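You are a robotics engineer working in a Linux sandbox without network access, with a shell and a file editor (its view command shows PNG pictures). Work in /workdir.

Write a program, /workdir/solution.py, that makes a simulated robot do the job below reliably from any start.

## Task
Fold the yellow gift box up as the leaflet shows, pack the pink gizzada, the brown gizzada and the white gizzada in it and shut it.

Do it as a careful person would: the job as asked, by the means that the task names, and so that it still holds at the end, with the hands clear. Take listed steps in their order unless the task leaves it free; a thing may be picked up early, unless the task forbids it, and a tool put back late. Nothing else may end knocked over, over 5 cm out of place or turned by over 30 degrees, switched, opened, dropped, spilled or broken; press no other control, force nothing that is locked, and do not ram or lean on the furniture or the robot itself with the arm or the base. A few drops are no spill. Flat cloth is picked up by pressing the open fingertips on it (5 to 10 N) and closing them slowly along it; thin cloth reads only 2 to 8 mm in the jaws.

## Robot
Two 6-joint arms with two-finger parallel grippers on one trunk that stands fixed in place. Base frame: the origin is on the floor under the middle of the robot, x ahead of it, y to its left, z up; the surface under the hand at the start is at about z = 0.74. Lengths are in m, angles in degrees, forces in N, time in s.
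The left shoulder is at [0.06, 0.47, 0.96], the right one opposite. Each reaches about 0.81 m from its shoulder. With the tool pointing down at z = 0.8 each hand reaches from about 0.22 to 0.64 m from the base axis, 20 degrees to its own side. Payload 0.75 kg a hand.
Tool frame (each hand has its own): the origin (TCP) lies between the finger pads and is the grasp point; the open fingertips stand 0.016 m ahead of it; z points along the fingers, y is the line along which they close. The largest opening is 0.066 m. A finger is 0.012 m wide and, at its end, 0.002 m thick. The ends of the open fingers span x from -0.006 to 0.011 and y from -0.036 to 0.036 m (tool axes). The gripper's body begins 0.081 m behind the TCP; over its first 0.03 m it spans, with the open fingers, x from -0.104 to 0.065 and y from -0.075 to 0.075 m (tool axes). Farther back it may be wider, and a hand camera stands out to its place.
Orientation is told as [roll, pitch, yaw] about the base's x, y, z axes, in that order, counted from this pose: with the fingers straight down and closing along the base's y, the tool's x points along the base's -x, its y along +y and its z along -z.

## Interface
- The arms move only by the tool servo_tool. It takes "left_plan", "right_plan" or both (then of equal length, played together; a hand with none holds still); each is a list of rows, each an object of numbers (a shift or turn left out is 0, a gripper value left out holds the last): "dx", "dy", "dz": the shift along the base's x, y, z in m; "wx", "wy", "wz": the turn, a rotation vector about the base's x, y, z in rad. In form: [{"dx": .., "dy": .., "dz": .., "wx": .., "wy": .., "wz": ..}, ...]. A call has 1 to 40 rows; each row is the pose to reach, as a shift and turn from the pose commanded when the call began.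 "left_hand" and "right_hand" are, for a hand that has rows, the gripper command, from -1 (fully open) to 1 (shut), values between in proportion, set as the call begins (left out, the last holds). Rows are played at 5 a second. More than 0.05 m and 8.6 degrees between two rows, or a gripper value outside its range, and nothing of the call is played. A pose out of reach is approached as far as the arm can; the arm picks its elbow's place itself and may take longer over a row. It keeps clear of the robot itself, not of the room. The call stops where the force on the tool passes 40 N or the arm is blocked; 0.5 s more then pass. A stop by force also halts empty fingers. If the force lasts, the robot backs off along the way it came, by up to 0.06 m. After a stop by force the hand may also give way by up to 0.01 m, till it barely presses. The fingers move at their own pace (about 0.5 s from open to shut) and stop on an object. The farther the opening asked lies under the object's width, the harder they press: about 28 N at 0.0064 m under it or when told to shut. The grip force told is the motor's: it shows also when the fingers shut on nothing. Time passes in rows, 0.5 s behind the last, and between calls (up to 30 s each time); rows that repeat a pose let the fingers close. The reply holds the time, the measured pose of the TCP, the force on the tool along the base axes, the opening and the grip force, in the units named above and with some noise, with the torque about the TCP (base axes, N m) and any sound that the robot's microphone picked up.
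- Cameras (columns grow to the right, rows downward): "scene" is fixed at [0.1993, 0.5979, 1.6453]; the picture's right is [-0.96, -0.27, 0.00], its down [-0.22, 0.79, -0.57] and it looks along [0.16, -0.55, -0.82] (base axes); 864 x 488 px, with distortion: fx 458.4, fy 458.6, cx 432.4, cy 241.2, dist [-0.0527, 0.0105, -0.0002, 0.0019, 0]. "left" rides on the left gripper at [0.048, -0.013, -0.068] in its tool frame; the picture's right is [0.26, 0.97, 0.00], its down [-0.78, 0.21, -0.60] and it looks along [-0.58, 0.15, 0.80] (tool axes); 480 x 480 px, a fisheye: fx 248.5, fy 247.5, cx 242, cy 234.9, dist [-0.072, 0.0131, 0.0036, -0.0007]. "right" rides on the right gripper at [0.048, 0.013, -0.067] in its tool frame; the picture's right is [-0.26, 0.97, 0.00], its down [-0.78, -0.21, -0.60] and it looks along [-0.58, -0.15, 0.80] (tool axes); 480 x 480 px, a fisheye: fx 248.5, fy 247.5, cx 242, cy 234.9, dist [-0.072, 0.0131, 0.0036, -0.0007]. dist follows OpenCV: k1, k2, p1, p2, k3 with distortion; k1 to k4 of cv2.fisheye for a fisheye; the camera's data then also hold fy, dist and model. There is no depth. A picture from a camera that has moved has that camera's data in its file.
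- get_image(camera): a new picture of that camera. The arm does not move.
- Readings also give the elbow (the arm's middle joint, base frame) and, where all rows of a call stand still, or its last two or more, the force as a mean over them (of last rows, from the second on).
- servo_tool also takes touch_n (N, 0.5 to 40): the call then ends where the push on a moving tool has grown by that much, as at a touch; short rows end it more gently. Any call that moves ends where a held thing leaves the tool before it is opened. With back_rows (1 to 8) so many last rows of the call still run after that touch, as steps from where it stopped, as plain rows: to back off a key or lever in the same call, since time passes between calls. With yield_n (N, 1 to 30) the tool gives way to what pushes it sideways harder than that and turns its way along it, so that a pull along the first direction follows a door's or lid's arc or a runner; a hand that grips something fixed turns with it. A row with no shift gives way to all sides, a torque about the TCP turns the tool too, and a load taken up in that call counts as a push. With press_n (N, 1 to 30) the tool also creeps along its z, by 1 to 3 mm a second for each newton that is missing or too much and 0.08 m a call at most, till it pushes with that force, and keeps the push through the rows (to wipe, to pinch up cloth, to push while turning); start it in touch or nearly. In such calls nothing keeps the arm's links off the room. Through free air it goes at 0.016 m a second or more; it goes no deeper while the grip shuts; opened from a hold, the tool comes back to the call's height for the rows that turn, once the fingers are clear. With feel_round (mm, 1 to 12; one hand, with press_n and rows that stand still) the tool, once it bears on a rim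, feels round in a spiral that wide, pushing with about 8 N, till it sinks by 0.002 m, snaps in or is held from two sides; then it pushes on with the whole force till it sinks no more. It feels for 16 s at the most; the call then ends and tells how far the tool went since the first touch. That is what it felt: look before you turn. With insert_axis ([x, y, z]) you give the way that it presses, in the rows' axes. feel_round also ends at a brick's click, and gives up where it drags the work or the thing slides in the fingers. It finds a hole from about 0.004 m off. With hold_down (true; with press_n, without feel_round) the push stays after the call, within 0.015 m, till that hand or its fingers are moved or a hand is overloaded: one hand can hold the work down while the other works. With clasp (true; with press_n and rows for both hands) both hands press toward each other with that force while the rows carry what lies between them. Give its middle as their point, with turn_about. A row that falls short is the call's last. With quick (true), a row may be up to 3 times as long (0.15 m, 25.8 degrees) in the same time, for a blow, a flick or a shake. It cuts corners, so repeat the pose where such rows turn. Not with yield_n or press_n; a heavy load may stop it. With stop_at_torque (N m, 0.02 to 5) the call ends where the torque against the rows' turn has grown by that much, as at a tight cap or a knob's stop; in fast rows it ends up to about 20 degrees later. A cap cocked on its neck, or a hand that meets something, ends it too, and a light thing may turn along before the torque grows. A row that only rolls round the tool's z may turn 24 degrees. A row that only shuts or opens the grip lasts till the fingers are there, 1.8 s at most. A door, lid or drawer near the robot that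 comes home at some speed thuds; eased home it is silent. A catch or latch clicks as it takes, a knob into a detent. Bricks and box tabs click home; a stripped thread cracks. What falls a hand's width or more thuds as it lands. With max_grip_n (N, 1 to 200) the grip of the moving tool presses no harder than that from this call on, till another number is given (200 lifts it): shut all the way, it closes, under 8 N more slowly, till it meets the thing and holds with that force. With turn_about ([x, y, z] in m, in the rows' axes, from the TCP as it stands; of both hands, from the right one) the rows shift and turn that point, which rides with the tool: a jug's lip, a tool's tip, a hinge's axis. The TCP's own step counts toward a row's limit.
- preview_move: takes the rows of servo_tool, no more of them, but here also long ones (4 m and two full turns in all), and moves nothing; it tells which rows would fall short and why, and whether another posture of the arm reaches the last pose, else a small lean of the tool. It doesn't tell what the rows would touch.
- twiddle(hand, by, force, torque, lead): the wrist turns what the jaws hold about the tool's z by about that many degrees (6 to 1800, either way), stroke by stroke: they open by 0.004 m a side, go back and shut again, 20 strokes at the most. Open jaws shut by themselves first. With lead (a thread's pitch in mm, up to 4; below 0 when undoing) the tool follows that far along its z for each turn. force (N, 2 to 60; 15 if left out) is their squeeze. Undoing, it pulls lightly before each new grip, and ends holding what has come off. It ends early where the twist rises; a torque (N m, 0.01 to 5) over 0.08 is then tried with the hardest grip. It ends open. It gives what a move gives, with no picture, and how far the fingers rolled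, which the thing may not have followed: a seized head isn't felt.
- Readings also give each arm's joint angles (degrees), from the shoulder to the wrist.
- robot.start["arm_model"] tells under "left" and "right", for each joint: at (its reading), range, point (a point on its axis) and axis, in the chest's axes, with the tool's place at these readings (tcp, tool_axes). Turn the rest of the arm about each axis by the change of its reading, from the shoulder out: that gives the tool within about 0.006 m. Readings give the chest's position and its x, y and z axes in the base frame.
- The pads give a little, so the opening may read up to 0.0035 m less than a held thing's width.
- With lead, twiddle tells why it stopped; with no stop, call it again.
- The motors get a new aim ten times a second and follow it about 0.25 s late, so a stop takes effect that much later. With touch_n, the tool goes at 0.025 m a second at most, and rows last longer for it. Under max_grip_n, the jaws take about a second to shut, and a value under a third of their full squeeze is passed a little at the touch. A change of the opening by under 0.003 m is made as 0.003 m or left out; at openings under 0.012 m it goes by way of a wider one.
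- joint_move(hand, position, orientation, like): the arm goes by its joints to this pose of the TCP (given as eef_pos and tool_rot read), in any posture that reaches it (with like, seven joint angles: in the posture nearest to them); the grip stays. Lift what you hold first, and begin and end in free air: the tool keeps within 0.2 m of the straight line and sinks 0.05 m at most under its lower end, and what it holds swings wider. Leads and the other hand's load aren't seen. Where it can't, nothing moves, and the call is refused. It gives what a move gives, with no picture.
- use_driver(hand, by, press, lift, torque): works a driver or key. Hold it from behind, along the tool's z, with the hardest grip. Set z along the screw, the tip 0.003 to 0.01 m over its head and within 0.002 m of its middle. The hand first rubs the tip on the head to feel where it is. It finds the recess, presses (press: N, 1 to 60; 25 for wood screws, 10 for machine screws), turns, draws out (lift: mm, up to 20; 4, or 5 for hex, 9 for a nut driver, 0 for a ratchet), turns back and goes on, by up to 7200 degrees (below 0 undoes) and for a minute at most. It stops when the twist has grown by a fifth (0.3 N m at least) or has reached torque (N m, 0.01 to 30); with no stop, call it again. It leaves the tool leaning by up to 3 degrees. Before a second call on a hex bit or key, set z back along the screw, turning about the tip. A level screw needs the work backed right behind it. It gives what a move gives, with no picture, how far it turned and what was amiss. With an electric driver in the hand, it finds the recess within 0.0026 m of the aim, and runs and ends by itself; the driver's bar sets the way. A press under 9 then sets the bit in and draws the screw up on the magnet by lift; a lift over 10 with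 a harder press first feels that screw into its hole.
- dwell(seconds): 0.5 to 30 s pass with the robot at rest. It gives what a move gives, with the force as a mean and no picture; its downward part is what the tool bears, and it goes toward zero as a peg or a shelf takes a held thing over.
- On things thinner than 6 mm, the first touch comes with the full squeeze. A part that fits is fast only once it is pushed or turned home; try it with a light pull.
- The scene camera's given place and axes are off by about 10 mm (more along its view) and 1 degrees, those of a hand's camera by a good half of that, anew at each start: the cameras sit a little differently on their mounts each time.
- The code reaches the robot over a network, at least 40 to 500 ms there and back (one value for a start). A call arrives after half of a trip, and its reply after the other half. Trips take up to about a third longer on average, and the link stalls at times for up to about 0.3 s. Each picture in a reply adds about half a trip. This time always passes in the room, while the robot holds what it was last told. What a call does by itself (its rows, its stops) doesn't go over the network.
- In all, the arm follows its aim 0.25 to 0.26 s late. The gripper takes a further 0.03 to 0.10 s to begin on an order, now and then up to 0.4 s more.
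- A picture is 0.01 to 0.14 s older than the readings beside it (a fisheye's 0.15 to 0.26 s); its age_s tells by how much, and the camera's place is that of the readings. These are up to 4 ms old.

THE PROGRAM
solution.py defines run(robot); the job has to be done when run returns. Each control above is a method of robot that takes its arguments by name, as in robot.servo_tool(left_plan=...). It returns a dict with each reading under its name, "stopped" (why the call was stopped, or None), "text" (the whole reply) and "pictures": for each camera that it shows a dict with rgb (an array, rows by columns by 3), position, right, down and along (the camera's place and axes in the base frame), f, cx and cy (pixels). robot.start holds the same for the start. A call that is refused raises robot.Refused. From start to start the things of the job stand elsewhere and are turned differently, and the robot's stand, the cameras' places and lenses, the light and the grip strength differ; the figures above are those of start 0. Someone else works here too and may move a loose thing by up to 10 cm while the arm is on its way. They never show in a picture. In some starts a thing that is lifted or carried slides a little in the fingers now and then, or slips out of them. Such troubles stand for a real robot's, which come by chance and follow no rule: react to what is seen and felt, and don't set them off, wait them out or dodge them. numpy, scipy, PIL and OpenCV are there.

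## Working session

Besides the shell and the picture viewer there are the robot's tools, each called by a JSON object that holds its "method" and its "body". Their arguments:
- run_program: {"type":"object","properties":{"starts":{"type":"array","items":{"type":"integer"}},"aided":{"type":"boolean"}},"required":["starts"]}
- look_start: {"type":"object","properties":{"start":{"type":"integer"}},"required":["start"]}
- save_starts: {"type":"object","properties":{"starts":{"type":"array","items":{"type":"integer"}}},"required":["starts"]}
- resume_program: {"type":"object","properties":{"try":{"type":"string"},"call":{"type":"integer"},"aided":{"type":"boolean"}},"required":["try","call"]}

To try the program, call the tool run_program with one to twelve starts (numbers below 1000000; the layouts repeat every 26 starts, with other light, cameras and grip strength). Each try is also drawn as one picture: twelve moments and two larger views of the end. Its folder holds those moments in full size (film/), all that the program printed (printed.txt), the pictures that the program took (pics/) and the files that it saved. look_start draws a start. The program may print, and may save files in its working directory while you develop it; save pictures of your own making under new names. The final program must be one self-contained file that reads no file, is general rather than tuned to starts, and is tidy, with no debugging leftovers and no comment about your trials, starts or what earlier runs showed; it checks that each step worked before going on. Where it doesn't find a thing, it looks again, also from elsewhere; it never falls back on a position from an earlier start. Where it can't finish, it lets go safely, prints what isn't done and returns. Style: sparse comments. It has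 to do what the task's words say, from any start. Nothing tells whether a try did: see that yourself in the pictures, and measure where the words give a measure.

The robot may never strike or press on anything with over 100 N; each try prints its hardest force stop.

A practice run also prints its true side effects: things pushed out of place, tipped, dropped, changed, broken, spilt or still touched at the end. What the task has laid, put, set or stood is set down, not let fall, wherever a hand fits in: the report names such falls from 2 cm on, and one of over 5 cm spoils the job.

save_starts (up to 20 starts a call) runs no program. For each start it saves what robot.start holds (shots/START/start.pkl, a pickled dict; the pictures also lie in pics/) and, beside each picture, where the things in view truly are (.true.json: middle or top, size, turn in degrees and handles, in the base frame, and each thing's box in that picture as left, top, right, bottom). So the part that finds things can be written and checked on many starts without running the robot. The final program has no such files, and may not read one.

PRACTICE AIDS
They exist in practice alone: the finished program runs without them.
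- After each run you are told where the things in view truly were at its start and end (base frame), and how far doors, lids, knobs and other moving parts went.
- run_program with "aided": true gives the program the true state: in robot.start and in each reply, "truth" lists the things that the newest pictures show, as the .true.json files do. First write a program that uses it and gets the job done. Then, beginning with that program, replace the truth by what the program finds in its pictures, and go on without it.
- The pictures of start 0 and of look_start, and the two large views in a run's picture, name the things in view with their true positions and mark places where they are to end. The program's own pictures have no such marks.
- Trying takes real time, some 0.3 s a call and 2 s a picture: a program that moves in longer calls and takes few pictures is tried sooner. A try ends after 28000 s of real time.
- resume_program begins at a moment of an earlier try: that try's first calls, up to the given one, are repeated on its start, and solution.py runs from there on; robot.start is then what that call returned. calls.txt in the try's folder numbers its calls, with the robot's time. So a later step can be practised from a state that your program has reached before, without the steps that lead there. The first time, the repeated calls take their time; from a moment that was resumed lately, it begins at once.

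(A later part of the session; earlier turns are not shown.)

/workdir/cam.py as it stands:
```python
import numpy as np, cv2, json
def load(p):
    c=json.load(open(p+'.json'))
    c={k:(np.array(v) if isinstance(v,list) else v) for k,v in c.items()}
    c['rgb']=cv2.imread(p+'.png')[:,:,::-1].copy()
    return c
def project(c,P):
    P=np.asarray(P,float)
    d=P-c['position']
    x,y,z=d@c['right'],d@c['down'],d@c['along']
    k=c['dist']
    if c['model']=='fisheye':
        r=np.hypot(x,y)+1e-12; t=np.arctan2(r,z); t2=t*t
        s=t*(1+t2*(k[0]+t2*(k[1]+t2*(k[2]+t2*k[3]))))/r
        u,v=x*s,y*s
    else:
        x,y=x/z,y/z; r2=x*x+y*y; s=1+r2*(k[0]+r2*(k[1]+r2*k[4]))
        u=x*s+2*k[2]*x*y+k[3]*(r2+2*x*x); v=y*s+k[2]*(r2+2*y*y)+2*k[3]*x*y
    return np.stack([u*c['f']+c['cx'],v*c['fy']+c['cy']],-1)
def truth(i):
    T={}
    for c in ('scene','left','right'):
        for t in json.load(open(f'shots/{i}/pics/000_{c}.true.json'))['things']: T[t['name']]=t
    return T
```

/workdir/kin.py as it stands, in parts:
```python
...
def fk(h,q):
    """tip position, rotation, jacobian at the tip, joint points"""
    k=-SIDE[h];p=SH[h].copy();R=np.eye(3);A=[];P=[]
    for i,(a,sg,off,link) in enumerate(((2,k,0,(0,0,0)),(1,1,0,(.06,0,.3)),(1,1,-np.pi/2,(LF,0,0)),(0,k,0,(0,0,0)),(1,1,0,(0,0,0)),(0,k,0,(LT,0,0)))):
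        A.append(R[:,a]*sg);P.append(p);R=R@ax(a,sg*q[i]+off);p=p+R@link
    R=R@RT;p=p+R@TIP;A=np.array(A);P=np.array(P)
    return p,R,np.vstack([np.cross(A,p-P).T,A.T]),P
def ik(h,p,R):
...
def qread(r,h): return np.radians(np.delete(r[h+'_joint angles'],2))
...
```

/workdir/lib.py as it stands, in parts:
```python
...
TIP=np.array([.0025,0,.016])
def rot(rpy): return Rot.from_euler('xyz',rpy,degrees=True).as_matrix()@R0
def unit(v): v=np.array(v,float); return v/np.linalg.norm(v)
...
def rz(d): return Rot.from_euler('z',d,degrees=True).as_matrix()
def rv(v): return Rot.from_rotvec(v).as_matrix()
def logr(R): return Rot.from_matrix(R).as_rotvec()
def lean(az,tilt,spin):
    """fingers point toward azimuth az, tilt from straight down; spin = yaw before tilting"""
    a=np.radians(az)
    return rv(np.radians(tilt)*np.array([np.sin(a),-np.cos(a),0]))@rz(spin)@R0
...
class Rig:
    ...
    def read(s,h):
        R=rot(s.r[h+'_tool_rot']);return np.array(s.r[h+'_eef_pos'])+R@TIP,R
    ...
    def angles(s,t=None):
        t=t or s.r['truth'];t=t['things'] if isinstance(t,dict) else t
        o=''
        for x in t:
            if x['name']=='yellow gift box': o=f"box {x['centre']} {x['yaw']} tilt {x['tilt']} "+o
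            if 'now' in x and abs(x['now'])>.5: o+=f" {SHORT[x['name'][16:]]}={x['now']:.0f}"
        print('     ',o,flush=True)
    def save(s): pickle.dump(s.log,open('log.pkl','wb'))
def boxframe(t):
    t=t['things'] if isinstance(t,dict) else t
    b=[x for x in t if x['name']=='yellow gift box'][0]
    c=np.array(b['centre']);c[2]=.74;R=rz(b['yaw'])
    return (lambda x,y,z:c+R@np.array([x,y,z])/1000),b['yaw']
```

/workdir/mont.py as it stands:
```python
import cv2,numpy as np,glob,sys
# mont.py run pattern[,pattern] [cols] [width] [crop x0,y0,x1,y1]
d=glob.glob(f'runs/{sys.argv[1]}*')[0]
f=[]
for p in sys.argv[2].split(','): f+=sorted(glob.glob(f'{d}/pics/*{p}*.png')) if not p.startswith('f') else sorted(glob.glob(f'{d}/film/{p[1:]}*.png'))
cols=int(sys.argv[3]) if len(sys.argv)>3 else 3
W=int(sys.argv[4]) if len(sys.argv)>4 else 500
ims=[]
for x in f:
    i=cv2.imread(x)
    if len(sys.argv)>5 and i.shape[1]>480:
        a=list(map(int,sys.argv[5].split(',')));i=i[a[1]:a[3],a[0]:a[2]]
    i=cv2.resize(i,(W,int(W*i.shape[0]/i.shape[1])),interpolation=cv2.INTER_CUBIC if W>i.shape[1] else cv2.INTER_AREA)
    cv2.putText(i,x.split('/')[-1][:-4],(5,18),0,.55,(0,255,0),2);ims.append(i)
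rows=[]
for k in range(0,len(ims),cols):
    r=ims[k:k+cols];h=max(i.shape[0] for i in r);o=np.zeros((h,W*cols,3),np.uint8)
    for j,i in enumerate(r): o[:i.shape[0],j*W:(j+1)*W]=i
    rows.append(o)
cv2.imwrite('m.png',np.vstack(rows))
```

```bash
cd /workdir; cat > vis.py <<'E'
from kin import *
import cv2
from scipy.optimize import least_squares
from cam import project
TH=2.6
HALF=[(9,-99.6),(105,-99.6),(105,-97.5),(128,-97.5),(151,-83),(151,-57),(147,-52.5),(156,-51.6),(156,-48.5),(163,-48.5),(209,-46),(209,-10),(209,10),(209,46),(163,48.5),(156,48.5),(156,51.6),(147,52.5),(151,57),(151,83),(128,97.5),(105,97.5),(100,101),(112,107),(126,125),(137,153),(137,178),(99,193),(97,199),(92.4,199),(92.4,222),(86,236),(73,241.5)]
OUT=np.array(HALF+[(-x,y) for x,y in HALF[::-1]],float)
def yellow(rgb):
    f=rgb.astype(np.float32);return (f[...,1]-f[...,2])-.6*np.abs(f[...,0]-f[...,1]-.15*f[...,0])
def sample(img,uv):
    sh=uv.shape[:-1];uv=uv.reshape(-1,1,2).astype(np.float32)
    o=np.concatenate([cv2.remap(img,uv[i:i+30000],None,cv2.INTER_LINEAR) for i in range(0,len(uv),30000)])
    return o.reshape(sh+img.shape[2:])
def moved(c,x):
    R=rv(x[3:]);return dict(c,position=c['position']+x[:3],right=R@c['right'],down=R@c['down'],along=R@c['along'])
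def outline(step=4):
    P=[];N=[];I=[]
    for k,(a,b) in enumerate(zip(OUT,np.roll(OUT,-1,0))):
        L=np.linalg.norm(b-a)
        if L<12 or (abs(a[0])==abs(b[0]) and abs(a[0])==9) or abs(a[1])==10==abs(b[1]): continue
        for t in np.arange(3,L-2,step): P.append(a+(b-a)*t/L);N.append(np.array([b[1]-a[1],a[0]-b[0]])/L);I.append(k)
    return np.array(P),np.array(N),np.array(I)
def fitcam(c,bc,yaw,ranges=(30,20,12,6,4,3)):
    P,N,I=outline();Rb=rz(yaw)
    W=np.c_[P,np.full(len(P),TH)]/1000@Rb.T+bc;WN=np.c_[N,0*N[:,0]]@Rb.T
    Y=cv2.GaussianBlur(yellow(c['rgb']),(0,0),.7);V=c['rgb'].astype(np.float32)
    x=np.zeros(6)
    for rg in ranges:
        cc=moved(c,x);uv=project(cc,W);t=project(cc,W+np.cross([0,0,1],WN)*.001)-uv;n=np.c_[t[:,1],-t[:,0]];n/=np.linalg.norm(n,axis=1)[:,None]
        n*=np.sign(((project(cc,W+WN*.001)-uv)*n).sum(1))[:,None]
        s=np.arange(-rg-4,rg+4.01,.5);S=uv[:,None]+n[:,None]*s[None,:,None]
        y=sample(Y,S);gr=y[:,:-4]-y[:,4:];k=np.argmax(gr[:,6:-6],1)+8;r=np.arange(len(k))
        out=sample(V,S[r,np.minimum(k+7,len(s)-1)])
        good=(y[r,k-5]>50)&(gr[r,k-2]>20)&(y[r,k+6]<.6*y[r,k-5])&(out[:,0]>100)&(np.hypot(*(uv-[c['cx'],c['cy']]).T)<(245 if c['model']=='fisheye' else 1e9))&(uv>2).all(1)&(uv[:,0]<Y.shape[1]-3)&(uv[:,1]<Y.shape[0]-3)
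        a,b,d=gr[r,k-3],gr[r,k-2],gr[r,k-1];off=s[k]+.5*np.clip(.5*(a-d)/(a-2*b+d-1e-6),-1,1)
        tg=uv+n*off[:,None]
        if good.sum()<30: return None
        f=lambda x:np.r_[((project(moved(c,x),W[good])-tg[good])*n[good]).sum(1),x*np.array([1/.01]*3+[1/.07]*3)*(1+rg/3)]
        sol=least_squares(f,x,loss='cauchy',f_scale=max(.6,rg/6),x_scale=[.01]*3+[.05]*3);x=sol.x
    e=sol.fun[:-6];J=sol.jac
    return dict(x=x,cam=moved(c,x),n=int((abs(e)<1.5).sum()),rms=np.sqrt(np.mean(np.minimum(e**2,2.25))),H=J.T@J,pts=tg[good],e=e,seg=I[good],P=P[good],N=N[good],nn=n[good])
def draw(c,bc,yaw,f=None):
    im=cv2.resize(c['rgb'][:,:,::-1],None,fx=2,fy=2,interpolation=cv2.INTER_CUBIC)
    P=np.concatenate([np.linspace(a,b,12) for a,b in zip(OUT,np.roll(OUT,-1,0))])
    W=np.c_[P,np.full(len(P),TH)]/1000@rz(yaw).T+bc
    for cc,col in ((c,(255,0,0)),)+(((f['cam'],(0,0,255)),) if f else ()):
        cv2.polylines(im,[np.int32((project(cc,W)*2+.5)*8)],True,col,1,cv2.LINE_AA,3)
    return im
E
cat > an2.py <<'E'
from vis import *
L=pickle.load(open('runs/006_start22/log.pkl','rb'))
bc=np.array([.337,-.035,.74]);ims=[];O=[]
for k,l in enumerate(L):
    f=fitcam(l['pic'],bc,-88);l['f']=f
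    if f and k%3==0: print(k,l['cam'],f['n'],round(f['rms'],2),f['x'][:3]*1000,np.degrees(f['x'][3:]))
    if k in (1,4,7,40,43,50): ims.append(cv2.resize(draw(l['pic'],bc,-88,f),(640,640),interpolation=cv2.INTER_AREA))
cv2.imwrite('m.png',np.vstack([np.hstack(ims[:3]),np.hstack(ims[3:])]))
pickle.dump(L,open('fit22.pkl','wb'))
E
python3 an2.py
```

```text
0 scene 119 0.26 [-0.5  6.3 15.3] [ 0.1  0.  -0.5]
3 left 256 0.48 [1.2 6.  5.1] [ 1.5  0.9 -3.8]
6 left 250 0.49 [8.8 8.7 0.7] [ 3.2  1.8 -3. ]
9 left 243 0.48 [-0.5  4.6  3.6] [ 1.1  0.5 -4.3]
12 left 241 0.48 [ 6.5  6.3 -1.6] [ 1.5  1.7 -4.3]
15 left 91 0.68 [14.7  3.9  9.5] [ 4.7  0.4 -0.3]
18 left 182 0.57 [2.5 2.  0.4] [ 3.5  1.  -2.7]
21 left 188 0.59 [ 3.6 12.6  2.5] [ 2.3  1.6 -3.1]
24 left 163 0.62 [13.7  7.9  6.5] [ 4.2  1.1 -1.8]
27 left 162 0.55 [ 1.9 12.2  0.4] [ 2.7  0.9 -3. ]
30 left 126 0.55 [10.7  9.9  6.1] [ 4.1  1.2 -1.3]
33 left 253 0.5 [2.  9.4 3.2] [ 2.1  1.4 -3.8]
36 right 174 0.68 [  5.1  -1.5 -10.3] [ 4.   0.7 -6.6]
39 right 212 0.6 [  2.   -6.2 -25.9] [ 4.8  3.4 -3.2]
42 right 145 0.58 [ -9.9   7.9 -17.9] [ 4.6  1.7 -5.3]
45 right 234 0.51 [  1.3  -1.4 -20.4] [ 4.8  2.8 -2.6]
48 right 226 0.47 [12.7  1.1 -7.4] [ 3.6  1.5 -6.8]
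51 right 227 0.46 [ -1.1   7.9 -16. ] [ 5.1  1.2 -5. ]
54 right 90 0.68 [  5.5   4.6 -11.9] [ 5.4  2.7 -3.5]
57 right 160 0.37 [ 5.9 14.2 -6.7] [ 2.5  1.2 -7.1]
60 right 271 0.46 [ -4.6  10.2 -11.2] [ 5.5  0.2 -4.7]
63 right 179 0.42 [  3.4   8.  -18. ] [ 5.6  2.  -2. ]
66 right 177 0.52 [  1.1  -0.7 -21.1] [ 4.9  3.2 -3.9]
```

View /workdir/m.png

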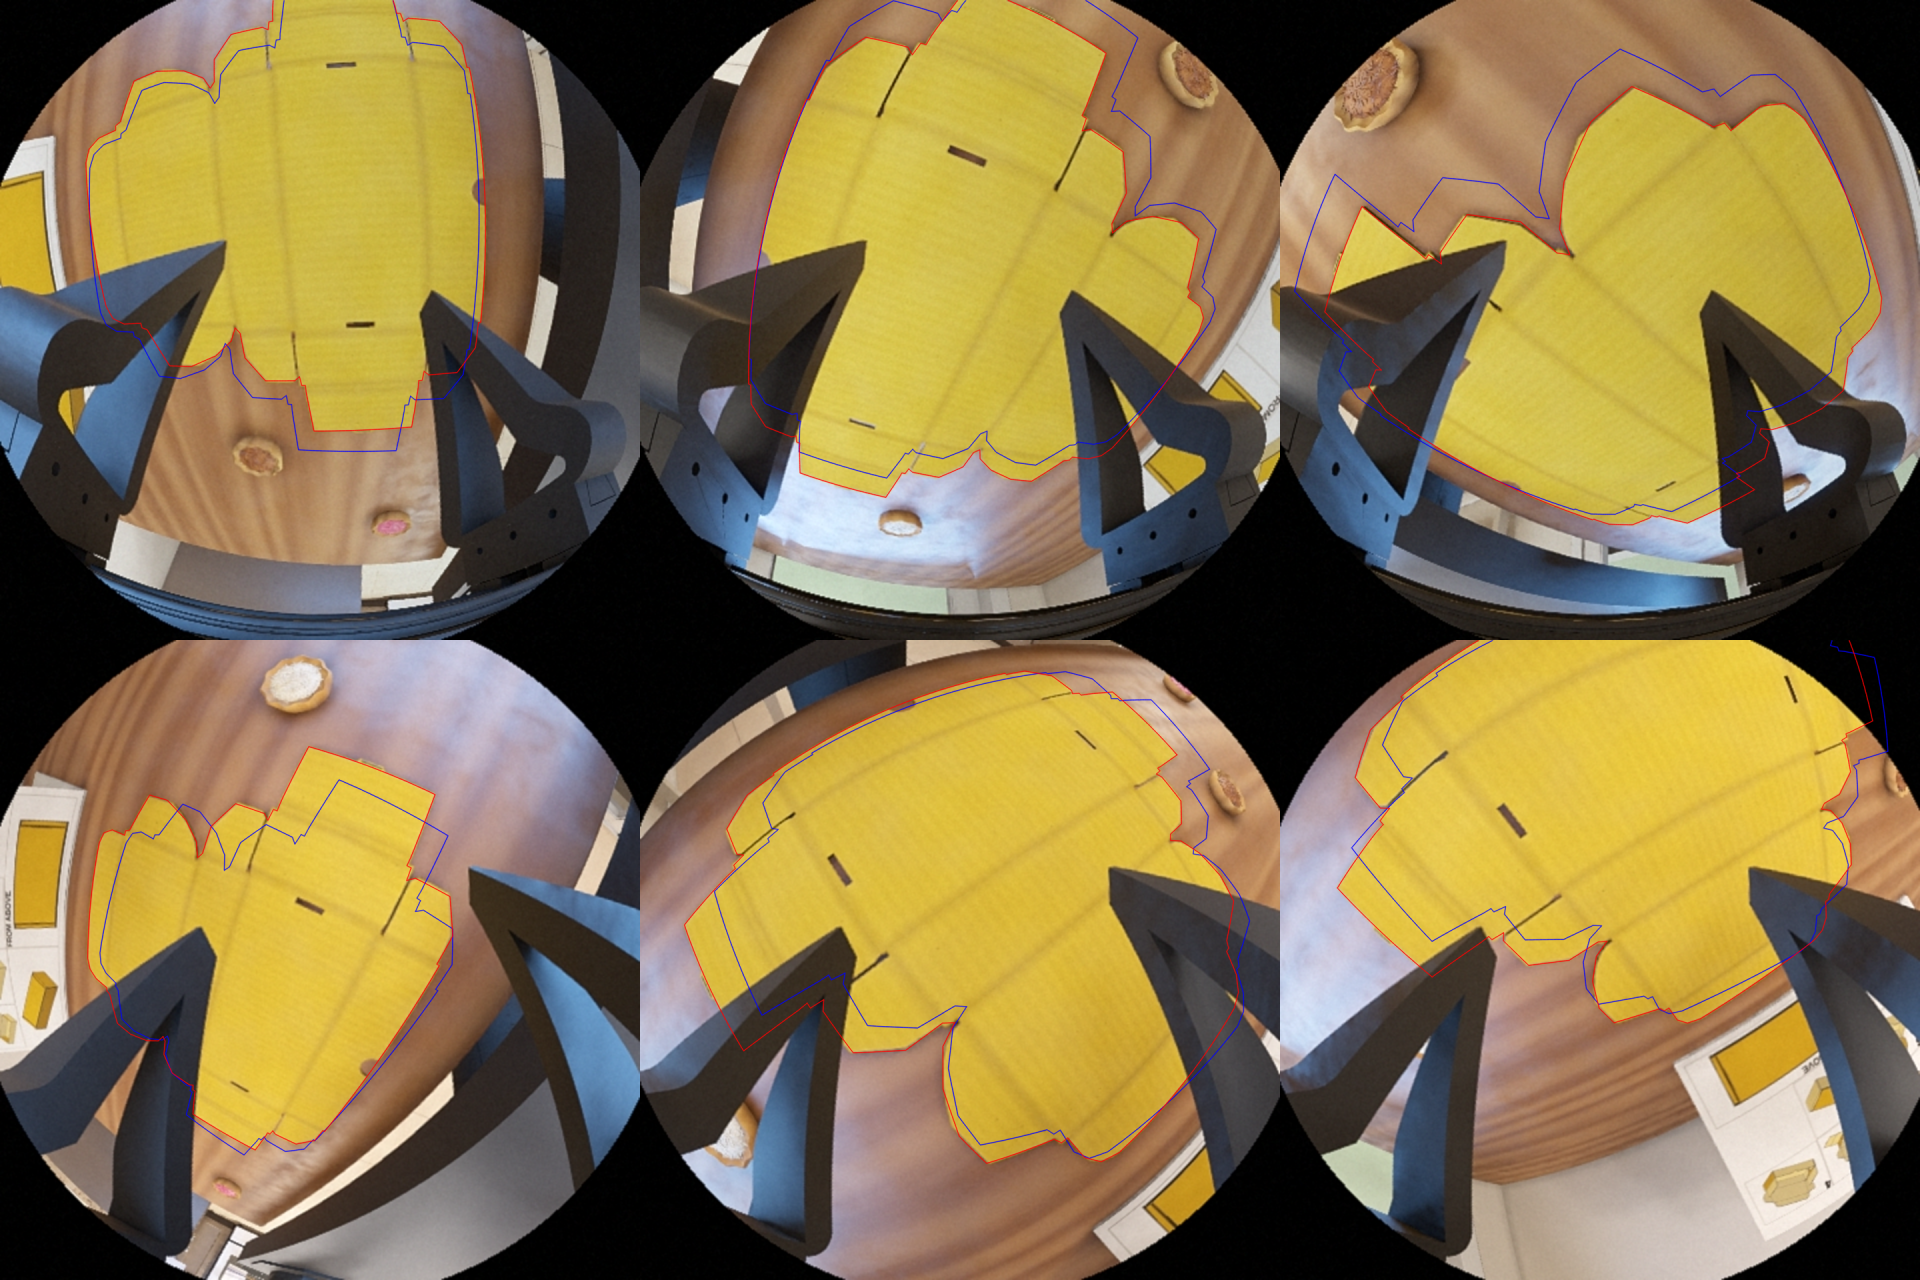

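```bash
cd /workdir; cat > an3.py <<'E'
from vis import *
import sys
np.set_printoptions(precision=2)
L=pickle.load(open(sys.argv[1],'rb'))
MASS=[(1,.8,(.02,0,.2)),(2,.32,(.1,0,0)),(3,.41,(.05,0,0)),(4,.12,(.04,0,0)),(5,.75,(.1,0,.01))]
def grav(h,q):
    p,R,J,P=fk(h,q);f=unit(P[3]-P[2])
    cm=[(1,.8,P[1]+.65*(P[2]-P[1])),(2,.32,P[2]+.1*f),(3,.41,P[2]+.25*f),(4,.12,P[3]+.04*R[:,2]),(5,.75,P[3]+.11*R[:,2]-.012*R[:,0])]
    return np.array([sum(np.cross(c-P[j],[0,0,-9.81*m])@J[3:,j] for k,m,c in cm if k>=j) for j in range(6)])
for h in H:
    S=[]
    for l in L:
        if l['cam']!=h or not l['f'] or l['f']['n']<120: continue
        Rr=rot(l['r'][h+'_tool_rot']);pr=np.array(l['r'][h+'_eef_pos'])+Rr@TIP
        c=l['pic'];A=lambda c:np.column_stack([c['right'],c['down'],c['along']])
        S.append(dict(q=ik(h,pr,Rr),mp=Rr.T@(c['position']-pr),mR=Rr.T@A(c),p=l['f']['cam']['position'],R=A(l['f']['cam']),pr=pr,Rr=Rr,U=np.linalg.cholesky(l['f']['H']).T))
    for k,s in enumerate(S):
        s['g']=grav(h,s['q']);s['d']=np.sign(s['q']-S[k-1]['q'])
    mp=np.mean([s['mp'] for s in S],0);mR=Rot.from_matrix([s['mR'] for s in S]).mean().as_matrix()
    print(h,len(S),'mount',mp*1000,np.std([s['mp'] for s in S],0)*1000)
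    def res(x,use,out=False):
        x=x*use;E=[];T=[]
        for s in S:
            q=s['q']+x[:6]+x[12:18]*s['g']*.1+x[18:24]*np.tanh(s['g']/.05)+x[24:30]*s['d']+x[36:42]*(s['q']-np.array([.9,.6,1.1,0,1.2,.5]))
            p,R,_,_=fk(h,q);Rb=rv(x[33:36]);p=Rb@(p-SH[h])+SH[h]+x[30:33];R=Rb@R
            E.append(np.r_[p+R@(mp+x[6:9])-s['p'],logr(R@rv(x[9:12])@mR@s['R'].T)]);T.append(p-s['pr'])
        E=np.array(E)
        if out: return E,np.array(T)
        return np.r_[(E/[.001,.001,.001,.005,.005,.005]).ravel(),x/np.r_[[.05]*6,[.006]*3,[.012]*3,[.2]*6,[.02]*12,[.004]*3,[.005]*3,[.02]*6]]
    for name,idx in (('off',[0,1]),('+sag',[0,1,2]),('+sag+base',[0,1,2,5]),('+sag+gsign+base',[0,1,2,3,5]),('+sag+dir+base',[0,1,2,4,5]),('all',range(7))):
        use=np.zeros((7,6));use[list(idx)]=1;use=use.ravel()
        x=least_squares(res,np.zeros(42),args=(use,),loss='soft_l1').x*use
        E,T=res(x,use,True)
        print(name,'rms',E[:,:3].std(0)*1000,np.degrees(E[:,3:].std(0)),'tip',T.mean(0)*1000,T.std(0)*1000)
        if name in('+sag+base','all'):
            print('   off',np.degrees(x[:6]),'cam',x[6:9]*1000,np.degrees(x[9:12]),'sag',np.degrees(x[12:18]*.1),'\n   gs',np.degrees(x[18:24]),'dir',np.degrees(x[24:30]),'base',x[30:33]*1000,np.degrees(x[33:36]),'gain',x[36:42]*100)
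E
python3 an3.py fit22.pkl
```

```text
left 32 mount [ 44.83 -12.73 -83.51] [0.33 0.29 0.21]
off rms [0.85 2.14 1.06] [0.24 0.22 0.32] tip [ 3.92 11.2  -0.86] [2.84 2.86 2.37]
+sag rms [0.77 2.12 0.83] [0.31 0.16 0.2 ] tip [ 4.04 10.67 -1.75] [3.13 2.9  2.62]
+sag+base rms [0.77 0.79 0.59] [0.1  0.11 0.09] tip [ 4.84 10.22 -0.89] [2.91 2.51 2.62]
   off [ 0.41  1.01 -1.58 -1.18  3.5  -1.55] cam [ 5.21 -1.74 -3.46] [ 0.25 -0.17  0.09] sag [-0.   -0.03  0.23 -0.37 -0.27  0.3 ] 
   gs [-0.  0. -0.  0. -0. -0.] dir [ 0. -0.  0.  0.  0. -0.] base [11.37  1.98  2.3 ] [ 0.12 -0.12 -0.  ] gain [-0. -0. -0. -0. -0.  0.]
+sag+gsign+base rms [0.76 0.79 0.59] [0.1  0.11 0.09] tip [ 4.84 10.22 -0.94] [2.93 2.52 2.61]
+sag+dir+base rms [0.75 0.79 0.58] [0.11 0.12 0.09] tip [ 4.84 10.22 -0.85] [2.9  2.5  2.62]
all rms [0.71 0.72 0.53] [0.09 0.11 0.1 ] tip [ 4.85 10.22 -1.63] [3.11 2.71 2.55]
   off [ 0.4   2.18 -2.4  -1.14  3.46 -1.63] cam [ 5.2  -1.84 -4.23] [ 0.24 -0.17  0.09] sag [ 0.   -0.17  0.46 -0.07 -0.48  0.  ] 
   gs [-0.    0.29 -0.3  -0.03  0.04  0.16] dir [ 0.01  0.   -0.01 -0.01 -0.01 -0.04] base [10.88  2.52  2.7 ] [ 0.13 -0.15 -0.  ] gain [-0.54  1.06  0.34  0.26  0.35 -0.06]
right 31 mount [ 44.46  11.76 -82.71] [0.85 0.7  0.51]
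off rms [1.87 2.12 1.24] [0.27 0.15 0.26] tip [1.08 3.76 1.25] [6.75 3.59 5.69]
+sag rms [1.67 2.02 0.66] [0.39 0.21 0.17] tip [0.6  3.2  1.74] [6.95 3.44 5.7 ]
+sag+base rms [1.15 1.18 0.52] [0.19 0.1  0.16] tip [-0.78  2.48  1.23] [7.31 2.51 5.71]
   off [-1.77 -0.03 -0.36  5.32 -2.39  0.62] cam [-6.43 -4.11 14.81] [-0.01 -0.04  0.06] sag [ 0.    0.01  0.14 -0.08 -0.36  0.11] 
   gs [ 0. -0.  0.  0. -0. -0.] dir [ 0.  0.  0. -0.  0. -0.] base [-7.9  -3.99  0.08] [ 0.08 -0.07 -0.02] gain [ 0. -0.  0. -0. -0. -0.]
+sag+gsign+base rms [1.13 1.18 0.5 ] [0.2  0.09 0.14] tip [-0.87  2.42  1.22] [7.33 2.5  5.7 ]
+sag+dir+base rms [1.15 1.15 0.5 ] [0.18 0.1  0.16] tip [-0.75  2.52  1.14] [7.31 2.56 5.69]
all rms [1.12 1.09 0.5 ] [0.19 0.08 0.14] tip [-0.79  2.53  0.98] [7.26 2.55 5.76]
   off [-1.77  0.57 -0.4   5.31 -2.4   0.66] cam [-6.39 -4.1  14.55] [-0.   -0.04  0.06] sag [ 0.   -0.09  0.22 -0.7   0.06 -0.02] 
   gs [ 0.    0.09 -0.06  0.12 -0.12  0.08] dir [-0.01  0.02 -0.   -0.   -0.01 -0.09] base [-7.69 -3.7  -0.42] [ 0.09 -0.08 -0.02] gain [ 0.04  0.4  -0.36 -0.28 -0.49  0.16]
```

```bash
cd /workdir; cat > rig.py <<'E'
from kin import *
DEAD=np.radians([.25,.95,.8,.6,.3,.6]);BIAS=np.radians([0,.15,.6,0,0,0])
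class Arm:
    def __init__(a,h,r):
        a.h=h;a.off=np.zeros(6);a.base=np.zeros(3);a.dead=DEAD.copy();a.bias=BIAS.copy();a.s=np.zeros(6);a.trim=np.zeros(6)
        a.update(r);a.cmd=fk(h,a.q-a.bias)[:2];a.goal=a.q.copy()
    def update(a,r):
        R=rot(r[a.h+'_tool_rot']);q=ik(a.h,np.array(r[a.h+'_eef_pos'])+R@TIP,R);a.q=q if q is not None else qread(r,a.h)
        a.F=np.array(r.get(a.h+'_mean force',r[a.h+'_force']));a.width=r[a.h+'_width']
    def pose(a,q=None):
        p,R,_,_=fk(a.h,(a.q if q is None else q)+a.off);return p+a.base,R
    def solve(a,p,R):
        q=ik(a.h,p-a.base,R)
        if q is None: raise ValueError(f'{a.h} out of reach {p}')
        return q-a.off
    def aim(a,q,sharp=False):
        dq=q-a.goal;a.s=np.clip(a.s+dq/np.radians(.1),-1,1);a.goal=q
        return fk(a.h,q+a.s*a.dead-a.bias+a.trim)[:2]
class Rig2(Rig):
    def __init__(s,robot):
        s.robot=robot;s.r=robot.start;s.log=[];s.n=0;s.arm={h:Arm(h,s.r) for h in H};s.ids=[]
    def send(s,aims,**kw):
        for h,rows in aims.items():
            p0,Ra=s.arm[h].cmd
            kw[h+'_plan']=[dict(zip(('dx','dy','dz','wx','wy','wz'),map(float,np.r_[p-R@TIP-p0+Ra@TIP,logr(R@Ra.T)]))) for p,R in rows]
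            s.arm[h].cmd=rows[-1]
        s.r=s.robot.servo_tool(**kw);s.n+=1
        for a in s.arm.values(): a.update(s.r)
        extra=[l for l in s.r['text'].split('\n') if not l.startswith(('t:','left_','right_','chest','left joints','right joints'))]
        if extra or s.r['stopped']: print('  !!',s.r['stopped'],extra)
        if s.r['stopped'] or 'out of reach' in s.r['text']:
            for h in aims:
                a=s.arm[h];a.cmd=fk(h,a.q-a.bias)[:2];a.goal=a.q.copy();a.s*=0
            return False
        return True
    def go(s,v=.1,w=30,hold=1,**kw):
        paths={h:kw.pop(h) for h in H if h in kw}
        paths={h:[s.arm[h].pose(s.arm[h].goal)]+[(np.array(p,float),R) for p,R in (x if isinstance(x,list) else [x])] for h,x in paths.items()}
        m=max(len(x) for x in paths.values())
        for x in paths.values(): x+= [x[-1]]*(m-len(x))
        rows={h:[] for h in paths}
        for k in range(1,m):
            n=max(max(np.linalg.norm(x[k][0]-x[k-1][0])/v*5,np.degrees(np.linalg.norm(logr(x[k][1]@x[k-1][1].T)))/w*5) for x in paths.values())
            n=max(1,int(np.ceil(n)))
            for h,x in paths.items():
                ww=logr(x[k][1]@x[k-1][1].T);a=s.arm[h]
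                rows[h]+=[a.aim(a.solve(x[k-1][0]+(x[k][0]-x[k-1][0])*j/n,rv(ww*j/n)@x[k-1][1])) for j in range(1,n+1)]
        for h in rows: rows[h]+=[rows[h][-1]]*hold
        N=len(next(iter(rows.values())))
        for i in range(0,N,40):
            if not s.send({h:rows[h][i:i+40] for h in rows},**kw): return False
        return True
    def settle(s,*hs,tol=.0012,n=3):
        for i in range(n):
            aims={}
            for h in hs:
                a=s.arm[h]
                if np.linalg.norm(a.pose()[0]-a.pose(a.goal)[0])<tol: continue
                e=a.goal-a.q;act=np.abs(e)>np.radians(.05)
                same=act&(np.sign(e)*a.s>.9);a.trim+=e*same;a.s=np.where(act,np.sign(e),a.s)
                aims[h]=[a.aim(a.goal)]*2
            if not aims: break
            s.send(aims)
    def show(s,tag='',hs=H):
        o=f'{s.n} {tag} t={s.r["t"]}'
        for h in hs:
            a=s.arm[h];p=a.pose()[0]
            o+=f' | {h[0]} p{s.inv(p)} e{s.inv(p)-s.inv(a.pose(a.goal)[0])} F{s.Rb.T@a.F}'
        print(o,flush=True)
    def setbox(s,t=None):
        B,yaw=boxframe(t or s.r['truth']);s.Rb=rz(yaw);s.bc=B(0,0,0);return B,yaw
    def inv(s,p): return s.Rb.T@(p-s.bc)*1000
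    def pic(s,c):
        r=s.robot.get_image(camera=c);s.n+=1
        s.log.append(dict(cam=c,r=s.r,pic=r['pictures'][c],truth=r.get('truth'),n=s.n))
        s.truth=r.get('truth');return r['pictures'][c]
def cal22(g):
    g.arm['left'].off=np.radians([.41,1.01,-1.58+.23*-2.2*0,-1.18,3.5,-1.55]);g.arm['left'].base=np.array([11.37,1.98,2.3])/1000
    g.arm['right'].off=np.radians([-1.77,-.03,-.36,5.32,-2.39,.62]);g.arm['right'].base=np.array([-7.9,-3.99,.08])/1000
E
sed -i "s/for name,idx in (.*/for name,idx in (('off+base',[0,1,5]),):/; s/if name in.*/if 1:/; s/\[.004\]\*3,\[.005\]\*3/[.01]*3,[.0001]*3/" an3.py; python3 an3.py fit22.pkl | grep -v mount | cut -c1-200
```

```text
off+base rms [0.77 0.82 0.71] [0.12 0.12 0.09] tip [ 4.84 10.23 -0.39] [2.9  2.34 2.6 ]
   off [ 0.42  0.72 -0.65 -1.31  3.47 -1.52] cam [ 5.2  -1.74 -2.93] [ 0.25 -0.17  0.09] sag [ 0. -0.  0. -0.  0. -0.] 
   gs [ 0. -0.  0.  0.  0.  0.] dir [ 0. -0.  0.  0.  0. -0.] base [11.36  1.67  2.73] [ 0. -0. -0.] gain [ 0. -0. -0. -0. -0.  0.]
off+base rms [1.19 1.22 0.57] [0.18 0.1  0.16] tip [-0.81  2.36  1.56] [7.36 2.49 5.64]
   off [-1.79  0.03  0.    5.33 -2.35  0.62] cam [-6.46 -4.09 15.19] [-0.02 -0.04  0.06] sag [-0.  0. -0. -0. -0.  0.] 
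   gs [-0. -0.  0.  0. -0. -0.] dir [-0.  0.  0. -0.  0. -0.] base [-8.16 -4.31  0.7 ] [ 0. -0. -0.] gain [ 0.  0. -0.  0.  0. -0.]
```

```bash
cd /workdir; python3 - <<'E'
s=open('rig.py').read()
i=s.index('def cal22')
s=s[:i]+'''def cal22(g):
    g.arm['left'].off=np.radians([.42,.72,-.65,-1.31,3.47,-1.52]);g.arm['left'].base=np.array([11.36,1.67,2.73])/1000
    g.arm['right'].off=np.radians([-1.79,.03,0,5.33,-2.35,.62]);g.arm['right'].base=np.array([-8.16,-4.31,.7])/1000
'''
open('rig.py','w').write(s)
E
cat > solution.py <<'E'
import sys; sys.path.insert(0,'/workdir')
from rig import *
def run(robot):
  try: main(robot)
  finally: print('\n'*3+' '*3000)
def main(robot):
    g=Rig2(robot);cal22(g)
    B,yaw=g.setbox(robot.start['truth'])
    RL=lean(-70,25,0); RR=lean(yaw+180,25,yaw+90)
    g.go(left=(B(-70,15,40),RL),right=(B(225,0,40),RR),left_hand=1,right_hand=1);g.show('above');g.settle(*H);g.show('settled')
    for z in (10,3,0,-3):
        g.go(left=(B(-70,15,z+2.6),RL),right=(B(225,0,max(z,-1)),RR),v=.05,hold=1);g.show(z)
    g.go(left=(B(-70,15,-5),RL));g.show()
    g.pic('right');g.pic('scene')
    for x in (215,210,206,202):
        g.go(right=(B(x,0,-1),RR),v=.03);g.show(x,['right']);g.angles()
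    def arc(r,a): return (B(108+r*np.cos(np.radians(a)),0,r*np.sin(np.radians(a))),RR)
    for r,a in ((94,3),(94,6),(94,10),(80,20)):
        g.go(right=arc(r,a),v=.03);g.show(a,['right']);g.angles()
    g.pic('scene');g.angles(g.truth)
    g.go(right=arc(40,25),v=.05);g.show();g.angles()
    for a0,a1 in ((30,60),(50,90),(70,120),(90,150)):
        g.go(right=[arc(38,a) for a in range(a0,a1+1,10)],v=.05);g.show(a1,['right']);g.angles()
        g.pic('scene');g.angles(g.truth)
        g.go(right=[arc(38,a) for a in range(a1,9,-10)],v=.05);g.angles()
        g.pic('scene');g.angles(g.truth)
    robot.dwell(seconds=20);g.pic('scene');g.angles(g.truth)
    g.save()
E
```

```text
(no output)
```

{"method": "run_program", "body": {"starts": [22], "aided": true}}

```text
start 22: the program ran to its end; ended at 67 s after 38 calls; force stops 1, the hardest at 40 N; side effects: gift box is still touched; gift box right side is still touched; picture: runs/007_start22/film.png
truly, at the start (base frame, m): yellow gift box middle [0.337, -0.035, 0.741], turned -88.0 degrees; pink gizzada middle [0.285, 0.345, 0.749], turned -114.0 degrees; yellow gift box inside top [0.341, -0.035, 0.743], turned -88.0 degrees; brown gizzada middle [0.434, 0.212, 0.749], turned -131.0 degrees; white gizzada middle [0.42, -0.29, 0.749], turned 139.0 degrees; yellow gift box right outer wall middle [0.341, -0.167, 0.741], turned to -0.0 degrees (shut 90.0, open 0.0); yellow gift box right front ear middle [0.267, -0.165, 0.741], turned to -0.0 degrees (shut 90.0, open 0.0); yellow gift box right wall top middle [0.342, -0.195, 0.741], turned to 0.0 degrees (shut 90.0, open 0.0); yellow gift box left inner wall middle [0.33, 0.151, 0.741], turned to 0.0 degrees (shut 90.0, open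 0.0); yellow gift box right inner wall middle [0.343, -0.221, 0.741], turned to 0.0 degrees (shut 90.0, open 0.0); yellow gift box left wall top middle [0.331, 0.125, 0.741], turned to 0.0 degrees (shut 90.0, open 0.0); yellow gift box right back ear middle [0.415, -0.159, 0.741], turned to 0.0 degrees (shut 90.0, open 0.0); yellow gift box front wall middle [0.261, -0.038, 0.741], turned to 0.0 degrees (shut 90.0, open 0.0); yellow gift box left back ear middle [0.406, 0.095, 0.741], turned to 0.0 degrees (shut 90.0, open 0.0); yellow gift box left outer wall middle [0.332, 0.098, 0.741], turned to -0.0 degrees (shut 90.0, open 0.0); yellow gift box back wall middle [0.412, -0.032, 0.741], turned to -0.0 degrees (shut 90.0, open 0.0)
truly, at the end (base frame, m): yellow gift box middle [0.34, -0.034, 0.741], turned -88.0 degrees; pink gizzada middle [0.285, 0.345, 0.749], turned -114.0 degrees; yellow gift box inside top [0.344, -0.033, 0.743], turned -88.0 degrees; brown gizzada middle [0.434, 0.212, 0.749], turned -131.0 degrees; white gizzada middle [0.42, -0.29, 0.749], turned 139.0 degrees; yellow gift box right wall top middle [0.345, -0.193, 0.741], turned to 0.2 degrees (shut 90.0, open 0.0); yellow gift box right outer wall middle [0.344, -0.166, 0.741], turned to -0.0 degrees (shut 90.0, open 0.0); yellow gift box right inner wall middle [0.346, -0.22, 0.742], turned to 0.1 degrees (shut 90.0, open 0.0); yellow gift box left outer wall middle [0.337, 0.099, 0.742], turned to 0.0 degrees (shut 90.0, open 0.0); yellow gift box right front ear middle [0.27, -0.163, 0.742], turned to 0.0 degrees (shut 90.0, open 0.0); yellow gift box left back ear middle [0.411, 0.096, 0.742], turned to 0.0 degrees (shut 90.0, open 0.0); yellow gift box right back ear middle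 [0.418, -0.158, 0.742], turned to 0.0 degrees (shut 90.0, open 0.0); yellow gift box back wall middle [0.416, -0.031, 0.742], turned to 0.0 degrees (shut 90.0, open 0.0); yellow gift box left wall top middle [0.336, 0.126, 0.742], turned to -0.0 degrees (shut 90.0, open 0.0); yellow gift box left front ear middle [0.263, 0.091, 0.742], turned to 0.0 degrees (shut 90.0, open 0.0); yellow gift box front wall middle [0.265, -0.036, 0.742], turned to 0.1 degrees (shut 90.0, open 0.0)
truly, parts that move: yellow gift box right outer wall turns from 90 (shut) to 0 (open) degrees: -0 at the start, -0 to -0 on the way, -0 at the end; yellow gift box right front ear turns from 90 (shut) to 0 (open) degrees: -0 at the start, -0 to -0 on the way, 0 at the end; yellow gift box right wall top turns from 90 (shut) to 0 (open) degrees: 0 at the start, 0 to 0.2 on the way, 0.2 at the end; yellow gift box left inner wall turns from 90 (shut) to 0 (open) degrees: 0 at the start, 0 to 0 on the way, -0 at the end; yellow gift box right inner wall turns from 90 (shut) to 0 (open) degrees: 0 at the start, 0 to 0.2 on the way, 0.1 at the end; yellow gift box left wall top turns from 90 (shut) to 0 (open) degrees: 0 at the start, 0 to 0 on the way, -0 at the end; yellow gift box right back ear turns from 90 (shut) to 0 (open) degrees: 0 at the start, 0 to 0 on the way, 0 at the end; yellow gift box front wall turns from 90 (shut) to 0 (open) degrees: 0 at the start, 0 to 0.1 on the way, 0.1 at the end
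```

```bash
cd /workdir; cat runs/007*/printed.txt | grep -v '^ *$'; python3 mont.py 007 01,02,03 4 450 200,50,700,400
```

```text
1 above t=3.6 | l p[-75.7  11.3  31.5] e[-5.7 -3.7 -8.5] F[-0.4  0.2  3.7] | r p[227.1  -3.5  37.8] e[ 2.1 -3.5 -2.2] F[-1.4  1.6  3.1]
3 settled t=5.7 | l p[-69.4  14.8  40.7] e[ 0.6 -0.2  0.7] F[ 0.3  1.2 -4.5] | r p[224.4  -0.9  39.5] e[-0.6 -0.9 -0.5] F[ 2.4 -5.   2.5]
4 10 t=7.2 | l p[-69.9  14.2   9.7] e[ 0.1 -0.8 -2.9] F[-4.6 -3.6  3.2] | r p[222.9   0.4  10.2] e[-2.1  0.4  0.2] F[ 1.9 -5.3  3.9]
5 3 t=8.2 | l p[-68.6  15.9   4.9] e[ 1.4  0.9 -0.7] F[-6.2 -3.9  8.1] | r p[223.4   2.    2.6] e[-1.6  2.  -0.4] F[ 2.4 -5.3  3.5]
6 0 t=9.2 | l p[-67.7  16.1   4.8] e[2.3 1.1 2.2] F[-6.3 -4.2  9.8] | r p[223.2   2.2  -0.1] e[-1.8  2.2 -0.1] F[ 2.6 -4.8  5.1]
7 -3 t=10.2 | l p[-66.3  16.6   4.6] e[3.7 1.6 5. ] F[-7.8 -3.6 11.5] | r p[223.2   2.4  -0.2] e[-1.8  2.4  0.8] F[ 4.8 -5.   7.5]
8  t=11.3 | l p[-63.4  18.5   4.4] e[6.6 3.5 9.4] F[-10.   -5.2  17.4] | r p[223.1   2.5  -0.2] e[-1.9  2.5  0.8] F[ 3.5 -4.7  8.1]
11 215 t=12.8 | r p[222.7   3.   -0.3] e[7.7 3.  0.7] F[ 14.9 -11.5  14.7]
      box [0.34, -0.041, 0.741] -88.0 tilt 0 
12 210 t=13.8 | r p[222.5   3.2  -0.3] e[12.5  3.2  0.7] F[ 19.6 -15.8  19.7]
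      box [0.34, -0.041, 0.741] -88.0 tilt 0 
13 206 t=14.8 | r p[222.3   3.3  -0.3] e[16.3  3.3  0.7] F[ 21.2 -13.6  20.4]
      box [0.34, -0.041, 0.741] -88.0 tilt 0 
  !! stopped in row 2 (right hand): the force on the tool passed its limit at 40 N (the readings are from after the stop); the commanded pose is now the measured one ['stops so far: 1, the hardest at 40 N', 'stopped in row 2 (right hand): the force on the tool passed its limit at 40 N (the readings are from after the stop); the commanded pose is now the measured one']
14 202 t=15.9 | r p[219.6   5.4   2.2] e[0. 0. 0.] F[ 0.1 -0.8  4. ]
      box [0.34, -0.035, 0.742] -88.0 tilt 0 
  !! None ['stops so far: 1, the hardest at 40 N']
15 3 t=17.5 | r p[200.9   1.4   4.3] e[-1.   1.4 -0.6] F[ 1.2 -1.3 -5.2]
      box [0.34, -0.034, 0.742] -88.0 tilt 0 
  !! None ['stops so far: 1, the hardest at 40 N']
16 6 t=18.6 | r p[199.    2.5  10.6] e[-2.5  2.5  0.8] F[ 0.1  1.5 -5.8]
      box [0.34, -0.034, 0.742] -88.0 tilt 0 
  !! None ['stops so far: 1, the hardest at 40 N']
17 10 t=19.8 | r p[198.    1.2  16.6] e[-2.6  1.2  0.3] F[ 1.4 -0.8 -5.5]
      box [0.34, -0.034, 0.742] -88.0 tilt 0 
  !! None ['stops so far: 1, the hardest at 40 N']
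18 20 t=21.4 | r p[181.9  -1.6  28.4] e[-1.3 -1.6  1. ] F[ 1.6 -1.2 -5.2]
      box [0.34, -0.034, 0.742] -88.0 tilt 0 
      box [0.34, -0.034, 0.742] -88.0 tilt 0 
  !! None ['stops so far: 1, the hardest at 40 N']
20  t=23.4 | l p[-62.6  19.5   5.5] e[ 7.4  4.5 10.5] F[1.6 0.7 0.6] | r p[143.4  -1.5  11.6] e[-0.8 -1.5 -5.3] F[ 4.2 -5.1  2.7]
      box [0.34, -0.034, 0.742] -88.0 tilt 0 
  !! None ['stops so far: 1, the hardest at 40 N']
21 60 t=25.0 | r p[126.6  -1.   32.5] e[-0.4 -1.  -0.4] F[ 2.1 -0.4 -5.1]
      box [0.34, -0.034, 0.742] -88.0 tilt 0 
      box [0.34, -0.034, 0.742] -88.0 tilt 0 
  !! None ['stops so far: 1, the hardest at 40 N']
      box [0.34, -0.034, 0.741] -88.0 tilt 0 
      box [0.34, -0.034, 0.741] -88.0 tilt 0 
  !! None ['stops so far: 1, the hardest at 40 N']
25 90 t=29.6 | r p[107.4  -4.3  32.7] e[-0.6 -4.3 -5.3] F[ 5.8 -5.9  2.2]
      box [0.34, -0.034, 0.741] -88.0 tilt 0 
      box [0.34, -0.034, 0.741] -88.0 tilt 0 
  !! None ['stops so far: 1, the hardest at 40 N']
      box [0.34, -0.034, 0.741] -88.0 tilt 0 
      box [0.34, -0.034, 0.741] -88.0 tilt 0 
  !! None ['stops so far: 1, the hardest at 40 N']
29 120 t=35.1 | r p[90.  -2.7 27.1] e[ 1.  -2.7 -5.8] F[ 5.4 -5.4  2.6]
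      box [0.34, -0.034, 0.741] -88.0 tilt 0 
      box [0.34, -0.034, 0.741] -88.0 tilt 0 
  !! None ['stops so far: 1, the hardest at 40 N']
      box [0.34, -0.034, 0.741] -88.0 tilt 0 
      box [0.34, -0.034, 0.741] -88.0 tilt 0 
  !! None ['stops so far: 1, the hardest at 40 N']
33 150 t=41.8 | r p[74.1 -3.4 12.9] e[-1.  -3.4 -6.1] F[ 5.6 -4.9  4.5]
      box [0.34, -0.034, 0.741] -88.0 tilt 0 
      box [0.34, -0.034, 0.741] -88.0 tilt 0 
  !! None ['stops so far: 1, the hardest at 40 N']
      box [0.34, -0.034, 0.741] -88.0 tilt 0 
      box [0.34, -0.034, 0.741] -88.0 tilt 0 
      box [0.34, -0.034, 0.741] -88.0 tilt 0 
```

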